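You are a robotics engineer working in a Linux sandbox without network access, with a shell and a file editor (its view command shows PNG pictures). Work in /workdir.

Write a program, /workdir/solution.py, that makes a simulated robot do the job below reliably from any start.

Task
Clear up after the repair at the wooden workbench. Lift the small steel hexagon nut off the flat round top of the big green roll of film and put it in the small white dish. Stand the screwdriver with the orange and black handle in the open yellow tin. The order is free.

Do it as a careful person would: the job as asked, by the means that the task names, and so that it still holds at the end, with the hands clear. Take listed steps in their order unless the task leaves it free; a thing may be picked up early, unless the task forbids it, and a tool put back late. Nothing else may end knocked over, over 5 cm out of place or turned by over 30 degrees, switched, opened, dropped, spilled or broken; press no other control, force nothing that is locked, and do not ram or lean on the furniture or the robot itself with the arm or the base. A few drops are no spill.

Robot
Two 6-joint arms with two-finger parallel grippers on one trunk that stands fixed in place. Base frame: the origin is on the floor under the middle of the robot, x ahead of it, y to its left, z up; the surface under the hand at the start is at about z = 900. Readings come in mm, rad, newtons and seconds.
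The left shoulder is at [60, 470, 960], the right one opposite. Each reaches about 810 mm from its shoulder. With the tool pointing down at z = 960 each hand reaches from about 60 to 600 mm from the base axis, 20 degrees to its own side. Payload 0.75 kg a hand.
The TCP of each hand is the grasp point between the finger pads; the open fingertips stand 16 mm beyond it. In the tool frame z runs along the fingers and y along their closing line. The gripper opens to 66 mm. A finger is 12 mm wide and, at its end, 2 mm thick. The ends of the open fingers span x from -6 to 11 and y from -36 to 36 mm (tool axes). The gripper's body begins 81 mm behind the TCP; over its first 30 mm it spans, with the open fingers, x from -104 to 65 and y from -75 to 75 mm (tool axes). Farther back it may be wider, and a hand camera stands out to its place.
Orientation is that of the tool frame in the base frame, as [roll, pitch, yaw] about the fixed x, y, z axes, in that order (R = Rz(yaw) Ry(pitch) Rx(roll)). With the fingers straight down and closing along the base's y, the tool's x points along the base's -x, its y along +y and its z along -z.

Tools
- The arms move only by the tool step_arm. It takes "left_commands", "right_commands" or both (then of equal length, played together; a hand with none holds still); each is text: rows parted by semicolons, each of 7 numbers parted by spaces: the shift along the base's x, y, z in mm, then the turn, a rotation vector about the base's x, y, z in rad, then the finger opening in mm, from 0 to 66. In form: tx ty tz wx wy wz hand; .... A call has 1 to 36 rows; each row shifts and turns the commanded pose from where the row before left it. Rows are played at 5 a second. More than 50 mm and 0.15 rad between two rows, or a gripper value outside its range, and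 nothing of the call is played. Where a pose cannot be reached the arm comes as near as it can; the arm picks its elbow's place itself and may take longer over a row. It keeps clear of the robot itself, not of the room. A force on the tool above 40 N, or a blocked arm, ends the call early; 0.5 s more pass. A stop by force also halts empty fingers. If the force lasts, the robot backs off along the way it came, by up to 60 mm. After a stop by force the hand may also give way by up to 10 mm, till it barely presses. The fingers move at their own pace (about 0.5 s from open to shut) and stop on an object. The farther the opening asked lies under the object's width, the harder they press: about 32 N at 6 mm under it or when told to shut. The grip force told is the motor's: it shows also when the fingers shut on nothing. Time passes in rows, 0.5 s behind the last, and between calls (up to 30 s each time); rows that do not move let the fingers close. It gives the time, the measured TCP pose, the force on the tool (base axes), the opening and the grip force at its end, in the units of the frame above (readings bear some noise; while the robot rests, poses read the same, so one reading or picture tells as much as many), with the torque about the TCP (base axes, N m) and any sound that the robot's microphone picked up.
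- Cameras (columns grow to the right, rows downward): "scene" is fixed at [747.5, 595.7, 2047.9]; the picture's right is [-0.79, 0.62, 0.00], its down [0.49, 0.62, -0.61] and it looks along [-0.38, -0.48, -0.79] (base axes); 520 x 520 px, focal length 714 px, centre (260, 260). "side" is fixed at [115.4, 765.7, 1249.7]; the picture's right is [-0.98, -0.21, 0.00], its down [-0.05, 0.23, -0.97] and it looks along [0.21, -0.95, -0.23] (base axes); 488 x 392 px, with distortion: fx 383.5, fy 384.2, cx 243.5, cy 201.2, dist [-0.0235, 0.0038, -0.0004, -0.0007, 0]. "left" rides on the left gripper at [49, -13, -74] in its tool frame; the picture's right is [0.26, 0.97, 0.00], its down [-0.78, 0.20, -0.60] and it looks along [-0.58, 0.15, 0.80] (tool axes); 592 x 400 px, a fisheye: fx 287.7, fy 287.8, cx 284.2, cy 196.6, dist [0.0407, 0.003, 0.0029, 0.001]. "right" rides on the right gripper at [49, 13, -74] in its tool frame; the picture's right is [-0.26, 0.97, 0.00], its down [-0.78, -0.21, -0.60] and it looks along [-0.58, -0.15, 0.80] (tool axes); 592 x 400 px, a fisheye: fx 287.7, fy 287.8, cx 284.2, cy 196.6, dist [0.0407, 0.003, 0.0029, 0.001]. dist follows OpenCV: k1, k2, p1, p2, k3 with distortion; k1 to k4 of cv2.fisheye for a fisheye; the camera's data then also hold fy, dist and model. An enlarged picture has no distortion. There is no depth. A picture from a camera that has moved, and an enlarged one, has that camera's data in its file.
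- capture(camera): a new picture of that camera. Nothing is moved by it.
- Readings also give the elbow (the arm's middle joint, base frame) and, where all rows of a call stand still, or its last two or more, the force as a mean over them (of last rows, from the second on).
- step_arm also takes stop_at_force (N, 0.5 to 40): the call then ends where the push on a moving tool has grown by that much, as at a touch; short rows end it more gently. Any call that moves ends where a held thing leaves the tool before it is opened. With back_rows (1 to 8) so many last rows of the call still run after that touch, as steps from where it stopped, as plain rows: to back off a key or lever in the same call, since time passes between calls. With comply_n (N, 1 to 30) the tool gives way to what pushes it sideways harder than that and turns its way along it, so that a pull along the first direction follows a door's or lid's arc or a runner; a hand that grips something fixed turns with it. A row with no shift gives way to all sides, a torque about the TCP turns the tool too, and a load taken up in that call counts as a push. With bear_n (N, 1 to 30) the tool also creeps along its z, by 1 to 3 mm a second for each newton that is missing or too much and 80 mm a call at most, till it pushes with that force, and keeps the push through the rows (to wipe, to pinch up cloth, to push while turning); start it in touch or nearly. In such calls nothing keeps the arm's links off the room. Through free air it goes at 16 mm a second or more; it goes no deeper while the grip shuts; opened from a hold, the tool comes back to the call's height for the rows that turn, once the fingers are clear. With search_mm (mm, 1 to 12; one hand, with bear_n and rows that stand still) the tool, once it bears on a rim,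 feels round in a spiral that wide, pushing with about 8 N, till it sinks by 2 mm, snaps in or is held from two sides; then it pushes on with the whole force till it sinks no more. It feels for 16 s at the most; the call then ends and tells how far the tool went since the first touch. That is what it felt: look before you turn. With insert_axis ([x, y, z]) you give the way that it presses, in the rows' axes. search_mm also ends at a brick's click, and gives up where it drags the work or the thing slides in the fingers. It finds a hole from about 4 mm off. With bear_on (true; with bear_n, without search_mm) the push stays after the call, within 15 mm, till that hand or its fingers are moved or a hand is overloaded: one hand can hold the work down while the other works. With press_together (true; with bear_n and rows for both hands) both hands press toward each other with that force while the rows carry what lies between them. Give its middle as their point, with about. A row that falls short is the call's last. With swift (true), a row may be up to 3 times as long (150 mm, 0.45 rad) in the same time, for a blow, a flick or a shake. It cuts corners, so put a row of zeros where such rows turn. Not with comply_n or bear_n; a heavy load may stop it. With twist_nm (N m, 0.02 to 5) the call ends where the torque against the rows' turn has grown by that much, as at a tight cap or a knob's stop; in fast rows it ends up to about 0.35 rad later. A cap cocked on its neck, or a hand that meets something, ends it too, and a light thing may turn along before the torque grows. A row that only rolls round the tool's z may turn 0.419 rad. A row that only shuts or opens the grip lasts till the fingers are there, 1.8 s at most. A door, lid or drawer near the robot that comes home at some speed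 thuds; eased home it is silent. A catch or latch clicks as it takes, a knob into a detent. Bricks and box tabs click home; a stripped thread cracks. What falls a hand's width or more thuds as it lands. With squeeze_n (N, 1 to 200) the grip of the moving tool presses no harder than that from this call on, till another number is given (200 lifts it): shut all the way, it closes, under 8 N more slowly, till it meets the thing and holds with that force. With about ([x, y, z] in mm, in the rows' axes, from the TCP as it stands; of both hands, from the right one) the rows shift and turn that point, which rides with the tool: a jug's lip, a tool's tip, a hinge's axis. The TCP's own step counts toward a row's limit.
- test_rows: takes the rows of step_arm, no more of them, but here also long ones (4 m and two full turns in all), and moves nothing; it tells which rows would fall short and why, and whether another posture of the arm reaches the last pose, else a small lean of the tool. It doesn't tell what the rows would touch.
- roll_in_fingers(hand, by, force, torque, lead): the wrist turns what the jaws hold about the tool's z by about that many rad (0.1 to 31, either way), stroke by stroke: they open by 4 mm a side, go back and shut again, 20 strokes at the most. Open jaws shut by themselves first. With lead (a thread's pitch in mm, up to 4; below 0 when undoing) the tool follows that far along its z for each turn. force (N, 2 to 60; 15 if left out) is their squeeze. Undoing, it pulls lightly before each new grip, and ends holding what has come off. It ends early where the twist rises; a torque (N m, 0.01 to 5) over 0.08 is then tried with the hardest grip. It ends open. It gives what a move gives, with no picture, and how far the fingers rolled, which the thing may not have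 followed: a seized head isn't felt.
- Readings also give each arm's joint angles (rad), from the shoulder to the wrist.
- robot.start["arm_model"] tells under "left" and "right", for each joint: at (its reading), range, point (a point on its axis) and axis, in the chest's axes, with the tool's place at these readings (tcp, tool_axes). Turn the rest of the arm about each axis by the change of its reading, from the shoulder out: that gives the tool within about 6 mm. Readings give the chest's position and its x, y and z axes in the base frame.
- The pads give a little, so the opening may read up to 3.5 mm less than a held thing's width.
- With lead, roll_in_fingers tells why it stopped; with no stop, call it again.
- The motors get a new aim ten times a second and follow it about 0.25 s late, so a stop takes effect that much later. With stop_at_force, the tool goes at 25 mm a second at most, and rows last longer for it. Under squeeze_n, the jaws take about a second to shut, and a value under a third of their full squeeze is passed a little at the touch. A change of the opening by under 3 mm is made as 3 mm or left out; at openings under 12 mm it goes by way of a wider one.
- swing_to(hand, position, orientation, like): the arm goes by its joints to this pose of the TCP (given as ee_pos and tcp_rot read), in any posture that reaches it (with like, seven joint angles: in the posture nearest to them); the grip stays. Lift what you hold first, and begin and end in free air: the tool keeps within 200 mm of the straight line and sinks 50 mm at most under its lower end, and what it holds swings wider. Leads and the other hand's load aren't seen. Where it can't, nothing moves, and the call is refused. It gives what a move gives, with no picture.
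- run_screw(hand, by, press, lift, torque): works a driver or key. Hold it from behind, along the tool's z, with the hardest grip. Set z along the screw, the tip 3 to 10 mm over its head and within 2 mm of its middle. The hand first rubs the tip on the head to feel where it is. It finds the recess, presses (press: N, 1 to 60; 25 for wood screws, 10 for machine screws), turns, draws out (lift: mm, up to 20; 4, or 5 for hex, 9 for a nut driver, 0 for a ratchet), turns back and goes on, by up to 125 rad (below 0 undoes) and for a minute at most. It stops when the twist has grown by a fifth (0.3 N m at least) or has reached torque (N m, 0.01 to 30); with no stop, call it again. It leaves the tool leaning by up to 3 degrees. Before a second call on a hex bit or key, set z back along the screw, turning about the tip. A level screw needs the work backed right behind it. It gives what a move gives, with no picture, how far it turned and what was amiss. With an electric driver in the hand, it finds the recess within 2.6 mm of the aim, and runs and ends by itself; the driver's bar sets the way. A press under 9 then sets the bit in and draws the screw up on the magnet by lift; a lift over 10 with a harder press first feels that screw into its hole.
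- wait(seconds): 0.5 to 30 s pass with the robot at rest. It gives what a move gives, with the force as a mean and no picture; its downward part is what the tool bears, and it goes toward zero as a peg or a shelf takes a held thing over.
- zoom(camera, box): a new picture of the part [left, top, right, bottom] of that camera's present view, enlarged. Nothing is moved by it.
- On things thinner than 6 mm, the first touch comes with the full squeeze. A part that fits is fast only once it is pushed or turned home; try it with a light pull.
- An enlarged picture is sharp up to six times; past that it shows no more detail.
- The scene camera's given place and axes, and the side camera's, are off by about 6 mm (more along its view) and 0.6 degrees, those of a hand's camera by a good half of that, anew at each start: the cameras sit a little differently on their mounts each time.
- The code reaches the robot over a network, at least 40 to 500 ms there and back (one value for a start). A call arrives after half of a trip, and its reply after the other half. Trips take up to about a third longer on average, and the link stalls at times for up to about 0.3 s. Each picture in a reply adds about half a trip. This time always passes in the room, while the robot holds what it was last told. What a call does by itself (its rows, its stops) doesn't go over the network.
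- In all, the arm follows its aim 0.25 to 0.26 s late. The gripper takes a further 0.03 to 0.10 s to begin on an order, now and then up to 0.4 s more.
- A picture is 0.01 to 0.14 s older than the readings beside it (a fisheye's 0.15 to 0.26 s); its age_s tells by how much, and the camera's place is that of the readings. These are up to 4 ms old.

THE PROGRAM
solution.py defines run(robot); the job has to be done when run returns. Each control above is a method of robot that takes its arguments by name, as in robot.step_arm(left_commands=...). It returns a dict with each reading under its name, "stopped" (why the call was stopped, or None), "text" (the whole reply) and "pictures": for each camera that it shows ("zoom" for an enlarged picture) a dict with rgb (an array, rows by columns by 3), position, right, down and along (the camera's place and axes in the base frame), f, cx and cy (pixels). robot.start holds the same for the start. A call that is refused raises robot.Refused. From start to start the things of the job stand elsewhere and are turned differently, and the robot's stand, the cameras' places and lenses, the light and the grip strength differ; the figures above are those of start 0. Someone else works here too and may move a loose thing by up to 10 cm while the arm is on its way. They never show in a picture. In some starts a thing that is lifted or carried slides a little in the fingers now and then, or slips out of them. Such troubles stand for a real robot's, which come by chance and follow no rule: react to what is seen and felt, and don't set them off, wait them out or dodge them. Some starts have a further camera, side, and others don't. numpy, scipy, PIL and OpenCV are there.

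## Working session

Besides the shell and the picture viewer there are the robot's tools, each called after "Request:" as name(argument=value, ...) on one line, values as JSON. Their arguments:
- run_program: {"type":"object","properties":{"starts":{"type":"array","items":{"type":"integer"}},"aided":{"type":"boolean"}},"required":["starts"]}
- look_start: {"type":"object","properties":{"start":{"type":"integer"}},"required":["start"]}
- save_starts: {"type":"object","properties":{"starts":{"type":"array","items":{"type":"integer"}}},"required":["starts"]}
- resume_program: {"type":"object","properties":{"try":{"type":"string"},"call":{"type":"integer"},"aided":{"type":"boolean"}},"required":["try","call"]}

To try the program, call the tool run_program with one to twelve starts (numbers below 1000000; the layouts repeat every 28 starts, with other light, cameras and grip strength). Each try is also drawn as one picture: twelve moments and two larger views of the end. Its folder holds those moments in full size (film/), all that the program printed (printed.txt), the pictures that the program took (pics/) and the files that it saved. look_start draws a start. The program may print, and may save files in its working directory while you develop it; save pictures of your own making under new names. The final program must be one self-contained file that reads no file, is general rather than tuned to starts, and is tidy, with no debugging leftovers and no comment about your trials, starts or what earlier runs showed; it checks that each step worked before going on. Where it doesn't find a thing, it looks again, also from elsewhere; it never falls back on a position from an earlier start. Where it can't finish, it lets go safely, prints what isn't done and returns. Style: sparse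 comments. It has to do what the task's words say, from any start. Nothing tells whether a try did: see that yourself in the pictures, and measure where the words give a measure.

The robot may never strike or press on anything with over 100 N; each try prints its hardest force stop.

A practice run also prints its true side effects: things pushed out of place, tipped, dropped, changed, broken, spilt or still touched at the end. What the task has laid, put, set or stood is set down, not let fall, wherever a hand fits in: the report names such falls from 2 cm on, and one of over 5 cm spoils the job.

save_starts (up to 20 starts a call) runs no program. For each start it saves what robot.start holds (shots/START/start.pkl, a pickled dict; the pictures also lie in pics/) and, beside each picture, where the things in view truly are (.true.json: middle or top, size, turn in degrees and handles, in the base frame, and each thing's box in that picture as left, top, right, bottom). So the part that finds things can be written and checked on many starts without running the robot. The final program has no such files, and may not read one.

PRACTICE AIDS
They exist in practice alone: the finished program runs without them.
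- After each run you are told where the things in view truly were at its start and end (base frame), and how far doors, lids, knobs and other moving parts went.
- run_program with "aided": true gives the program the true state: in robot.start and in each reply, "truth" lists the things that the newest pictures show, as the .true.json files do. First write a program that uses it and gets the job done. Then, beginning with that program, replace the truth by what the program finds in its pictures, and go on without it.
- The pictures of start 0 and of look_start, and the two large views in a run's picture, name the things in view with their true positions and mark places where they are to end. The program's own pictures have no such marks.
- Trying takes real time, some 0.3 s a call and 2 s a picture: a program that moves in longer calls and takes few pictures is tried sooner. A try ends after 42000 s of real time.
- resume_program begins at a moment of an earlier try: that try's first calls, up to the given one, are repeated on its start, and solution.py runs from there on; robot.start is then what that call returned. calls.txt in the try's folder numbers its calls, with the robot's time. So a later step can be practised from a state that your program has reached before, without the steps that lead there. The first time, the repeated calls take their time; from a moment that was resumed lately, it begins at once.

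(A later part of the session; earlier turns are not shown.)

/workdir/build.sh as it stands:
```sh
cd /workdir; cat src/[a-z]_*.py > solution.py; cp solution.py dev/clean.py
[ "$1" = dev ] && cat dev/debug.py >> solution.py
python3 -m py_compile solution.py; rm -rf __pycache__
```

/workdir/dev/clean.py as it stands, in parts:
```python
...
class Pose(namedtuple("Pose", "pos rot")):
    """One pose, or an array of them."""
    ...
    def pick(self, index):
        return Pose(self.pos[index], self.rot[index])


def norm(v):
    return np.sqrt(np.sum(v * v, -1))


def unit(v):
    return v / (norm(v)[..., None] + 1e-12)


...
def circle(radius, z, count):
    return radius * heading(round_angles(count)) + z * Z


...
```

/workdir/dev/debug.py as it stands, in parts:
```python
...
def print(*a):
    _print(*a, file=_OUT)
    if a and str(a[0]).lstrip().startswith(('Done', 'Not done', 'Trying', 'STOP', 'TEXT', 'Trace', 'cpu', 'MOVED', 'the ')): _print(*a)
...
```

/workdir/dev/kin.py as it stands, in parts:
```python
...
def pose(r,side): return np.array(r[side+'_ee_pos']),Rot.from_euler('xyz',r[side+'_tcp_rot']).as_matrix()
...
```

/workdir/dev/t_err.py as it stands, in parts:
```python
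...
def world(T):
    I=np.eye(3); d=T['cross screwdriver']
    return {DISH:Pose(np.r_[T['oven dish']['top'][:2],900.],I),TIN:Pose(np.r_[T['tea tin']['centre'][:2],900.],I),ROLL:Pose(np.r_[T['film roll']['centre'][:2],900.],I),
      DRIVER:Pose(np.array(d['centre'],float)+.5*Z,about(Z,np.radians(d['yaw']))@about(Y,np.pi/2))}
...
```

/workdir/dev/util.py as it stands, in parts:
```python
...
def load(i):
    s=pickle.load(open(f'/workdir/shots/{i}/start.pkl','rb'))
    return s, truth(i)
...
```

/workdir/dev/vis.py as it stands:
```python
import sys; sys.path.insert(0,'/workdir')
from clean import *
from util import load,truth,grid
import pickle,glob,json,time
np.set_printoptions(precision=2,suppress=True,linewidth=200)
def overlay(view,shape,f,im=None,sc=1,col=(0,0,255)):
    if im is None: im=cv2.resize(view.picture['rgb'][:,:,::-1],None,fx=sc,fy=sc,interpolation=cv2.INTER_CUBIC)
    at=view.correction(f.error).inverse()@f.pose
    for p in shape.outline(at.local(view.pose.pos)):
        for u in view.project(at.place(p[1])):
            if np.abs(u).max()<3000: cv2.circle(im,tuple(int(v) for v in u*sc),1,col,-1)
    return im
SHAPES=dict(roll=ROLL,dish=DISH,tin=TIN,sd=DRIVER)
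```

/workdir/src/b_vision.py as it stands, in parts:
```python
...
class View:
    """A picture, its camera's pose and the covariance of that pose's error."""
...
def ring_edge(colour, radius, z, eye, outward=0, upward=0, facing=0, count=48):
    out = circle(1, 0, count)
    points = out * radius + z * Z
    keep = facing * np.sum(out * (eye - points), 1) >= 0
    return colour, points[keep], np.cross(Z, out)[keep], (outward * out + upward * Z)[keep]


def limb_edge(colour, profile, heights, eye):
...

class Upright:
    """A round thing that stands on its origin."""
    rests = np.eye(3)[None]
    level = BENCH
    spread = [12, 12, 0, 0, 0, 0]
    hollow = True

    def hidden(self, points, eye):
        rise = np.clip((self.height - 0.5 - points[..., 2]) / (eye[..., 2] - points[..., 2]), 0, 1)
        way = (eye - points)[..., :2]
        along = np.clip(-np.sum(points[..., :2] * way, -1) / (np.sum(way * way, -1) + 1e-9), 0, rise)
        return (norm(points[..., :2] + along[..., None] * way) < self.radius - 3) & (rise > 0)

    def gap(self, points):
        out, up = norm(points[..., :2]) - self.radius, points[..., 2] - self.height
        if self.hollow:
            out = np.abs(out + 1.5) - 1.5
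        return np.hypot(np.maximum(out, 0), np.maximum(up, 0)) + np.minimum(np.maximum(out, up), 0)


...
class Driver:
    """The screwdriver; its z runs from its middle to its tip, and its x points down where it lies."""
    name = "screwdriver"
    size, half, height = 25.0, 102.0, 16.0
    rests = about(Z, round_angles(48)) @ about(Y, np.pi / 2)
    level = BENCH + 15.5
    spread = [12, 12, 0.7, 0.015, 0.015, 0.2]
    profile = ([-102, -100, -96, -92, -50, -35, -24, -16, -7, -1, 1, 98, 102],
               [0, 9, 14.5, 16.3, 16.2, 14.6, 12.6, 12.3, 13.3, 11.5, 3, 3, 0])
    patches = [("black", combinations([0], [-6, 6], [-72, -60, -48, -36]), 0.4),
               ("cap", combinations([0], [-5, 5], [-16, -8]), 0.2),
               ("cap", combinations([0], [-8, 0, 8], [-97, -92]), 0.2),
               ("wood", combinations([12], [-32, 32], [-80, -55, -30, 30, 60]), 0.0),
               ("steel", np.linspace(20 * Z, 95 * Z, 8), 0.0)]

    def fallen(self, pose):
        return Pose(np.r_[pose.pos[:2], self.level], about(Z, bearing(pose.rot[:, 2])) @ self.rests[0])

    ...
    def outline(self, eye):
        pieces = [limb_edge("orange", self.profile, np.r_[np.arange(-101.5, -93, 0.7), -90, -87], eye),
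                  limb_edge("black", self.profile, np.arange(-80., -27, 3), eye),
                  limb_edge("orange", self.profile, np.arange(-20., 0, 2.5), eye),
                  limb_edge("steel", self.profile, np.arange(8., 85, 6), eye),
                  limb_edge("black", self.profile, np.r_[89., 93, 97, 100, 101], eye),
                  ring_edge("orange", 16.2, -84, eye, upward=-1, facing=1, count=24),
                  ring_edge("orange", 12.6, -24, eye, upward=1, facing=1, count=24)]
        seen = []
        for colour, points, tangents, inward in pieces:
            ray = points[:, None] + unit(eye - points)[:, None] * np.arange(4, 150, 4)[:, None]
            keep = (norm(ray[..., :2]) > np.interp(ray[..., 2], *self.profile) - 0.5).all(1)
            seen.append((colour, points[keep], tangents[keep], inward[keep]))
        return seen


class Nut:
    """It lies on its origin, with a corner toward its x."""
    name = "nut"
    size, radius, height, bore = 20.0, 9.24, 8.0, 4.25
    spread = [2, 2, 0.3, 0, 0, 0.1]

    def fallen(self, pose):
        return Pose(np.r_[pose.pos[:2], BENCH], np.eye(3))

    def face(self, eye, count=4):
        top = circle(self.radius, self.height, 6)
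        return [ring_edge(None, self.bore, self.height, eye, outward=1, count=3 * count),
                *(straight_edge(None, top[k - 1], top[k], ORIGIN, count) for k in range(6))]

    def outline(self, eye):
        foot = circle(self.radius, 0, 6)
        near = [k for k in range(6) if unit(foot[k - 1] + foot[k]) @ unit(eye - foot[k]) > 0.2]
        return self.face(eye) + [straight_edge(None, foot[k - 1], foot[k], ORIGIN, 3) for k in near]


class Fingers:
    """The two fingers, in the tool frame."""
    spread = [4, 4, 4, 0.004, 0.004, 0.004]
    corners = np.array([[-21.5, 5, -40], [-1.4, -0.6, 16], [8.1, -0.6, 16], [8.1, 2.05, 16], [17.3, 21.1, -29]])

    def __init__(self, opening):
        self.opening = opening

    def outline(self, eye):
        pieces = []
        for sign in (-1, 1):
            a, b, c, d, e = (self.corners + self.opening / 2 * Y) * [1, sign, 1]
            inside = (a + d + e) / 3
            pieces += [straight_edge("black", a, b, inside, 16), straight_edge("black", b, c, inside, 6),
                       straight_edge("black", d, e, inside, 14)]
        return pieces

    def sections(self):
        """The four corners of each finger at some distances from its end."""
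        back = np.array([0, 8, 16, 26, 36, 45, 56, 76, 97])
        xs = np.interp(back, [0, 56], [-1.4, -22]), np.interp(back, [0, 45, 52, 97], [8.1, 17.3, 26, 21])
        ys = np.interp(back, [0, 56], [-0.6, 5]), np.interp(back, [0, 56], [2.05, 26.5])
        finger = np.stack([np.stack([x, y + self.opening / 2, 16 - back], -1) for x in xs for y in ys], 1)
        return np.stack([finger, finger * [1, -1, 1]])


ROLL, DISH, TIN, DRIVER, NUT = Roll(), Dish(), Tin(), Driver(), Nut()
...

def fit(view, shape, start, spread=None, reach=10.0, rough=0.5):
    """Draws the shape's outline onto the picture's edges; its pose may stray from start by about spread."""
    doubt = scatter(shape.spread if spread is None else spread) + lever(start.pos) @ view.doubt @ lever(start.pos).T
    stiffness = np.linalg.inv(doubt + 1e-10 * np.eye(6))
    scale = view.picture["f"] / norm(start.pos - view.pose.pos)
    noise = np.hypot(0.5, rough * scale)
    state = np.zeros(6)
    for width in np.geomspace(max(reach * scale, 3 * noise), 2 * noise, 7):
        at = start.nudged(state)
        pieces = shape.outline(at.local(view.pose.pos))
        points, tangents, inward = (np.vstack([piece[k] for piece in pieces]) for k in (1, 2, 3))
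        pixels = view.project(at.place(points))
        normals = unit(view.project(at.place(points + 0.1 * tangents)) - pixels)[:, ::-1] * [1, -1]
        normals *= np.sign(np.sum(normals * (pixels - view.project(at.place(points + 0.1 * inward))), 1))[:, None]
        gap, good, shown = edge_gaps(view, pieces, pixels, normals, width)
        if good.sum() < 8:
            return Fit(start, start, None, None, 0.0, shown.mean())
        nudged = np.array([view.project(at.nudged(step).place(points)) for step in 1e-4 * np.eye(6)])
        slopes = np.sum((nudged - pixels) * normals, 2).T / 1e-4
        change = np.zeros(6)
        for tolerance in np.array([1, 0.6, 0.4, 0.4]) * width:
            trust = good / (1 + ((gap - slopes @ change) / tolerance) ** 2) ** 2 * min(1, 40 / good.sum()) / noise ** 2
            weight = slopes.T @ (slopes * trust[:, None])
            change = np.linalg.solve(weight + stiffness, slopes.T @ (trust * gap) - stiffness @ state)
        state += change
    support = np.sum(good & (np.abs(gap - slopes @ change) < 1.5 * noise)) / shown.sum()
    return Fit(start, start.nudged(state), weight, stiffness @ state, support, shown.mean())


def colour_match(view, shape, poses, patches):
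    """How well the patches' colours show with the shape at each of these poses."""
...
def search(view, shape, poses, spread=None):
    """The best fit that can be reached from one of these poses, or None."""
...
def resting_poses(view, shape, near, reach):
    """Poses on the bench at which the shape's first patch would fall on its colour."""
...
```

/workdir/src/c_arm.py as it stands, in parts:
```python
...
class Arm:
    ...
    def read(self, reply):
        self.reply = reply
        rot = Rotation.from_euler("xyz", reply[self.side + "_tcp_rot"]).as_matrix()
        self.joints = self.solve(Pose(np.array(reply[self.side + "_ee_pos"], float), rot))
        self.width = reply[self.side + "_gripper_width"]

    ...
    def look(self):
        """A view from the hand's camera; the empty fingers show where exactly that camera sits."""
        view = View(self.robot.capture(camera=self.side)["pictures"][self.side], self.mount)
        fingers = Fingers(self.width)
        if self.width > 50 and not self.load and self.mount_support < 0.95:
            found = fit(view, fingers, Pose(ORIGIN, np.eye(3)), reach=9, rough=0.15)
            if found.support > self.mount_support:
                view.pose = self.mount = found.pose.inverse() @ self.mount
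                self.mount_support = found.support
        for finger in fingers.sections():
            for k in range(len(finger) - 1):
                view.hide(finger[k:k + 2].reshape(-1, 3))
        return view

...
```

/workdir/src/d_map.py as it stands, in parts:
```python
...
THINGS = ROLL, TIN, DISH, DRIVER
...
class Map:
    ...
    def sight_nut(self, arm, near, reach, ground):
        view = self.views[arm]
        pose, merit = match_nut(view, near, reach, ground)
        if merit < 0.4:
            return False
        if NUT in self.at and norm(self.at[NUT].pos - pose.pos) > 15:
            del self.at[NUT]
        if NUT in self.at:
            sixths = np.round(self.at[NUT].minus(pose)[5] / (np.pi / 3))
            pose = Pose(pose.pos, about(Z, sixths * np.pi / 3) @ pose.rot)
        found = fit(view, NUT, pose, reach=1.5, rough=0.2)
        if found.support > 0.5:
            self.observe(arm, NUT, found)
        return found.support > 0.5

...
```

View /tmp/show.jpg

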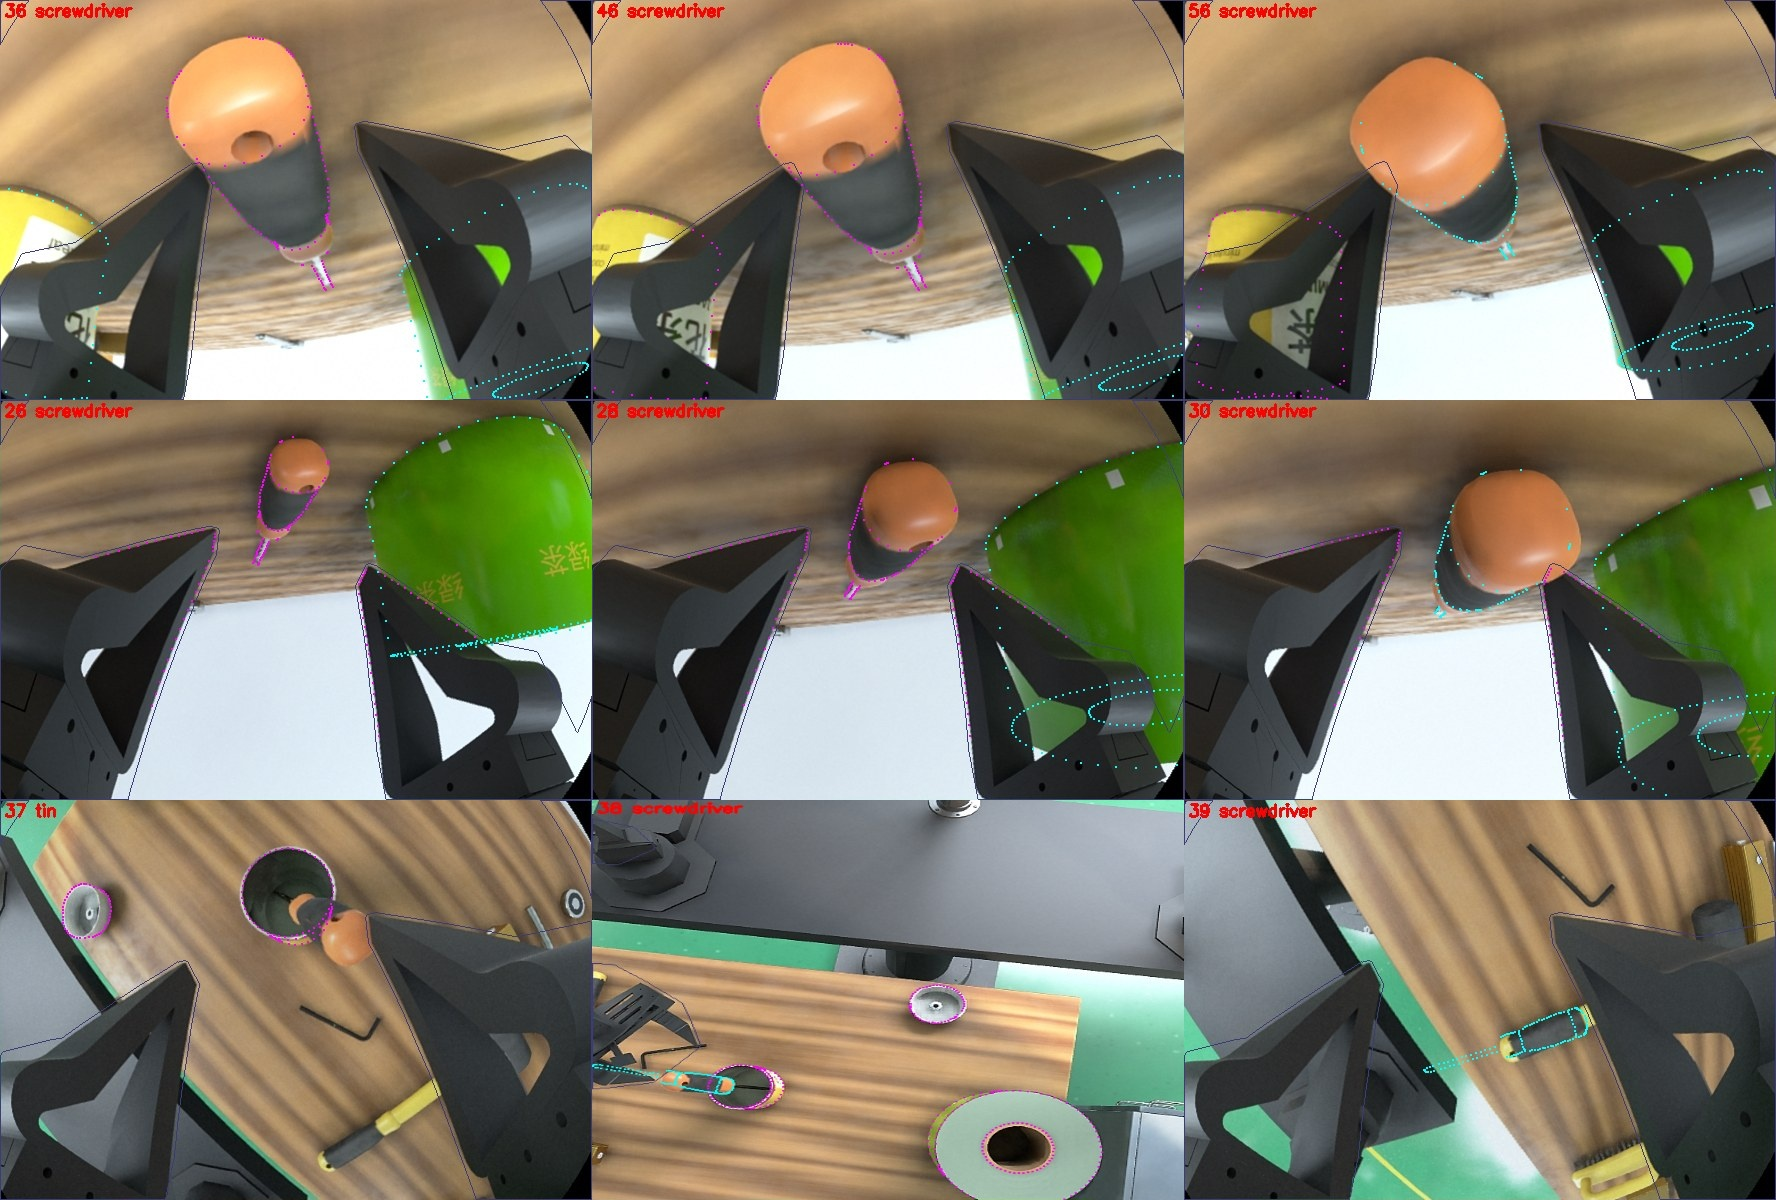

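```bash
cd /workdir && python3 - <<'EOF'
p='src/b_vision.py'; s=open(p).read()
s=s.replace('''class Upright:
    """A round''','''def hull_edge(cloud, eye, count):
    """Points evenly along the outline of a convex body, their tangents and the directions into it."""
    ahead = unit(cloud.mean(0) - eye)
    across = np.linalg.svd(ahead[None])[2][1:]
    flat = (cloud - eye) @ across.T / ((cloud - eye) @ ahead)[:, None]
    hull = cv2.convexHull(flat.astype(np.float32), returnPoints=False)[:, 0]
    hull = np.r_[hull, hull[0]]
    run = np.r_[0, np.cumsum(norm(np.diff(flat[hull], axis=0)))]
    points = np.stack([np.interp(np.arange(count) / count * run[-1], run, axis) for axis in cloud[hull].T], 1)
    return points, unit(np.roll(points, -1, 0) - np.roll(points, 1, 0)), unit(cloud.mean(0) - points)


class Upright:
    """A round''')
s=s.replace("""        pieces = [limb_edge("orange", self.profile, np.r_[np.arange(-101.5, -93, 0.7), -90, -87], eye),
                  limb_edge("black", self.profile, np.arange(-80., -27, 3), eye),
""","""        handle = hull_edge(self.handle, eye, 64)
        z = handle[0][:, 2]
        pieces = [("orange", *(part[z < -86] for part in handle)),
                  ("black", *(part[(z > -82) & (z < -27)] for part in handle)),
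""")
s=s.replace("""    patches = [("black", combinations""","""    handle = np.vstack([circle(radius, z, 36) for z, radius in zip(*profile) if z < -20])
    patches = [("black", combinations""")
s=s.replace("""ring_edge("orange", 16.2, -84, eye, upward=-1, facing=1, count=24)""","""ring_edge("orange", 16.2, -84, eye, upward=-1, facing=1, count=16)""").replace("""-24, eye, upward=1, facing=1, count=24)""","""-24, eye, upward=1, facing=1, count=16)""")
s=s.replace("np.arange(8., 85, 6)","np.arange(8., 85, 8)").replace("np.r_[89., 93, 97, 100, 101]","np.r_[90., 95, 100]").replace("np.arange(-20., 0, 2.5)","np.arange(-20., 0, 3)")
s=s.replace("reach=10.0, rough=0.5):","reach=10.0):").replace("rough * scale","shape.rough * scale")
s=s.replace("    hollow = True\n","    hollow, rough = True, 0.5\n")
s=s.replace("    size, half, height = 25.0, 102.0, 16.0\n","    size, half, height, rough = 25.0, 102.0, 16.0, 0.9\n")
s=s.replace("    size, radius, height, bore = 20.0, 9.24, 8.0, 4.25\n","    size, radius, height, bore, rough = 20.0, 9.24, 8.0, 4.25, 0.2\n")
s=s.replace("    spread = [4, 4, 4, 0.004, 0.004, 0.004]\n","    spread, rough = [4, 4, 4, 0.004, 0.004, 0.004], 0.15\n")
s=s.replace("0.0, shown.mean())\n        nudged","0.0, shown.sum() / max(len(shown), 1))\n        nudged")
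open(p,'w').write(s)
for p in('src/c_arm.py','src/d_map.py'):
    s=open(p).read(); s=s.replace(", rough=0.15","").replace(", rough=0.2",""); open(p,'w').write(s)
EOF
sh build.sh; cat > dev/t_sets.py <<'EOF'
# true vs false fits on logged pictures
from vis import *
from t_err import world
BY={s.name:s for s in (*THINGS,NUT)}
def views(runs,step=1):
    for run in runs:
        L=pickle.load(open(f'{run}/log.pkl','rb'))
        for k,e in list(enumerate(L))[::step]:
            v=View(e['picture'],Pose(*e['camera'])); v.free=e['free'].astype(np.float32); v.doubt=e['doubt']
            yield run.split('/')[-1],k,e,v
def match(v,sh,f): return colour_match(v,sh,f.pose.pick(None),sh.patches)[0]
if __name__=='__main__':
    rows=[]
    for run,k,e,v in views(sorted(sum([glob.glob('../runs/'+a) for a in sys.argv[1:]],[]))):
        if e['side']=='scene' and k%5: continue
        T=e['truth']
        try: W=world(T)
        except KeyError: continue
        for sh in THINGS:
            t=W[sh]; lying=sh is not DRIVER or abs(t.pos[2]-915)<4 and not e['load']
            if lying and sh.name in e['at'] and norm(e['at'][sh.name][0]-t.pos)<20:
                f=fit(v,sh,Pose(*e['at'][sh.name]))
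                if f.seen>.15: rows.append((run,k,e['side'],sh.name,True,f.support,f.seen,match(v,sh,f),e['target']==sh.name))
            P=resting_poses(v,sh,(500,0),480); keep=(norm((P.pos-t.pos)[:,:2])>(40 if sh is not ROLL else 60))|(not lying)
            f=search(v,sh,P.pick(keep)) if keep.any() else None
            if f and (norm((f.pose.pos-t.pos)[:2])>25 or not lying) and f.seen>.15: rows.append((run,k,e['side'],sh.name,False,f.support,f.seen,match(v,sh,f),False))
    pickle.dump(rows,open('/tmp/sets.pkl','wb'))
    for sh in THINGS:
        for side in('scene','hand'):
            rr=[r for r in rows if r[3]==sh.name and (r[2]=='scene')==(side=='scene')]
            t=np.array([r[5:8] for r in rr if r[4] and (r[8] or side=='scene')] or [[9,9,9]]); f=sorted([r for r in rr if not r[4]],key=lambda r:-r[5]*r[7])
            print(sh.name,side,len(t),'true support',np.percentile(t[:,0],[0,5,50]),'match',np.percentile(t[:,2],[0,5,20,50]))
            print('     false',len(f),'; '.join(f'{r[0][-3:]}#{r[1]} {r[5]:.2f}/{r[6]:.2f} m{r[7]:.2f}' for r in f[:5]),'| max support',max([r[5] for r in f]+[0]).__round__(2))
EOF
cd dev; time python3 t_sets.py '017*' 016_start3
```

```text
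film roll scene 58 true support [0.8 0.8 0.9] match [0.  0.4 0.5 0.7]
     false 0  | max support 0
film roll hand 1 true support [9. 9. 9.] match [9. 9. 9. 9.]
     false 4 rt5#6 0.24/0.30 m0.22; rt2#14 0.24/0.25 m0.20; rt2#6 0.20/0.30 m0.21; rt5#4 0.08/0.63 m0.17 | max support 0.24
tin scene 57 true support [0.7 0.8 0.9] match [0.4 0.5 0.6 0.7]
     false 54 rt2#0 0.53/1.00 m0.68; rt2#45 0.47/0.20 m0.40; rt9#35 0.36/0.23 m0.47; rt9#25 0.43/1.00 m0.33; rt9#0 0.41/1.00 m0.33 | max support 0.85
tin hand 69 true support [0.7 0.7 0.9] match [0.  0.  0.3 0.4]
     false 219 rt3#35 0.94/0.34 m0.40; rt3#34 0.69/0.55 m0.34; rt1#43 0.70/0.22 m0.33; rt4#42 0.56/0.55 m0.41; rt9#45 0.59/0.24 m0.36 | max support 0.94
dish scene 53 true support [0.7 0.9 1. ] match [0.  0.5 0.7 0.8]
     false 49 rt4#15 0.42/0.48 m0.68; rt7#5 0.40/0.78 m0.64; rt4#40 0.36/1.00 m0.63; rt6#35 0.31/0.59 m0.71; rt5#105 0.33/1.00 m0.65 | max support 0.42
dish hand 50 true support [0.7 0.8 1. ] match [0.  0.6 0.7 0.8]
     false 158 rt9#14 0.73/0.56 m0.57; rt2#84 0.50/0.41 m0.83; rt2#54 0.53/0.63 m0.78; rt2#74 0.51/0.65 m0.78; rt2#64 0.52/0.61 m0.77 | max support 0.73
screwdriver scene 48 true support [0.7 0.8 0.9] match [0.2 0.3 0.5 0.6]
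     false 53 rt5#30 0.88/0.37 m0.34; rt7#85 0.84/0.78 m0.33; rt5#65 0.65/0.74 m0.32; rt7#65 0.86/0.54 m0.23; rt2#5 0.46/1.00 m0.41 | max support 0.88
screwdriver hand 85 true support [0.6 0.6 0.8] match [0.  0.  0.  0.4]
     false 268 rt1#12 0.75/0.79 m0.54; rt0#20 0.71/0.78 m0.55; rt1#30 0.75/0.73 m0.46; rt0#24 0.60/0.77 m0.54; rt4#22 0.85/1.00 m0.35 | max support 0.85
real	1m13.171s
user	1m13.215s
sys	0m0.793s
```

```bash
cd /workdir && ls && wc -l src/*.py && cat build.sh
```

```text
build.sh
dev
old
pics
runs
shots
solution.py
src
start0
  108 src/a_base.py
  396 src/b_vision.py
  191 src/c_arm.py
  127 src/d_map.py
  138 src/e_bench.py
  243 src/f_job.py
 1203 total
cd /workdir; cat src/[a-z]_*.py > solution.py; cp solution.py dev/clean.py
[ "$1" = dev ] && cat dev/debug.py >> solution.py
python3 -m py_compile solution.py; rm -rf __pycache__
```

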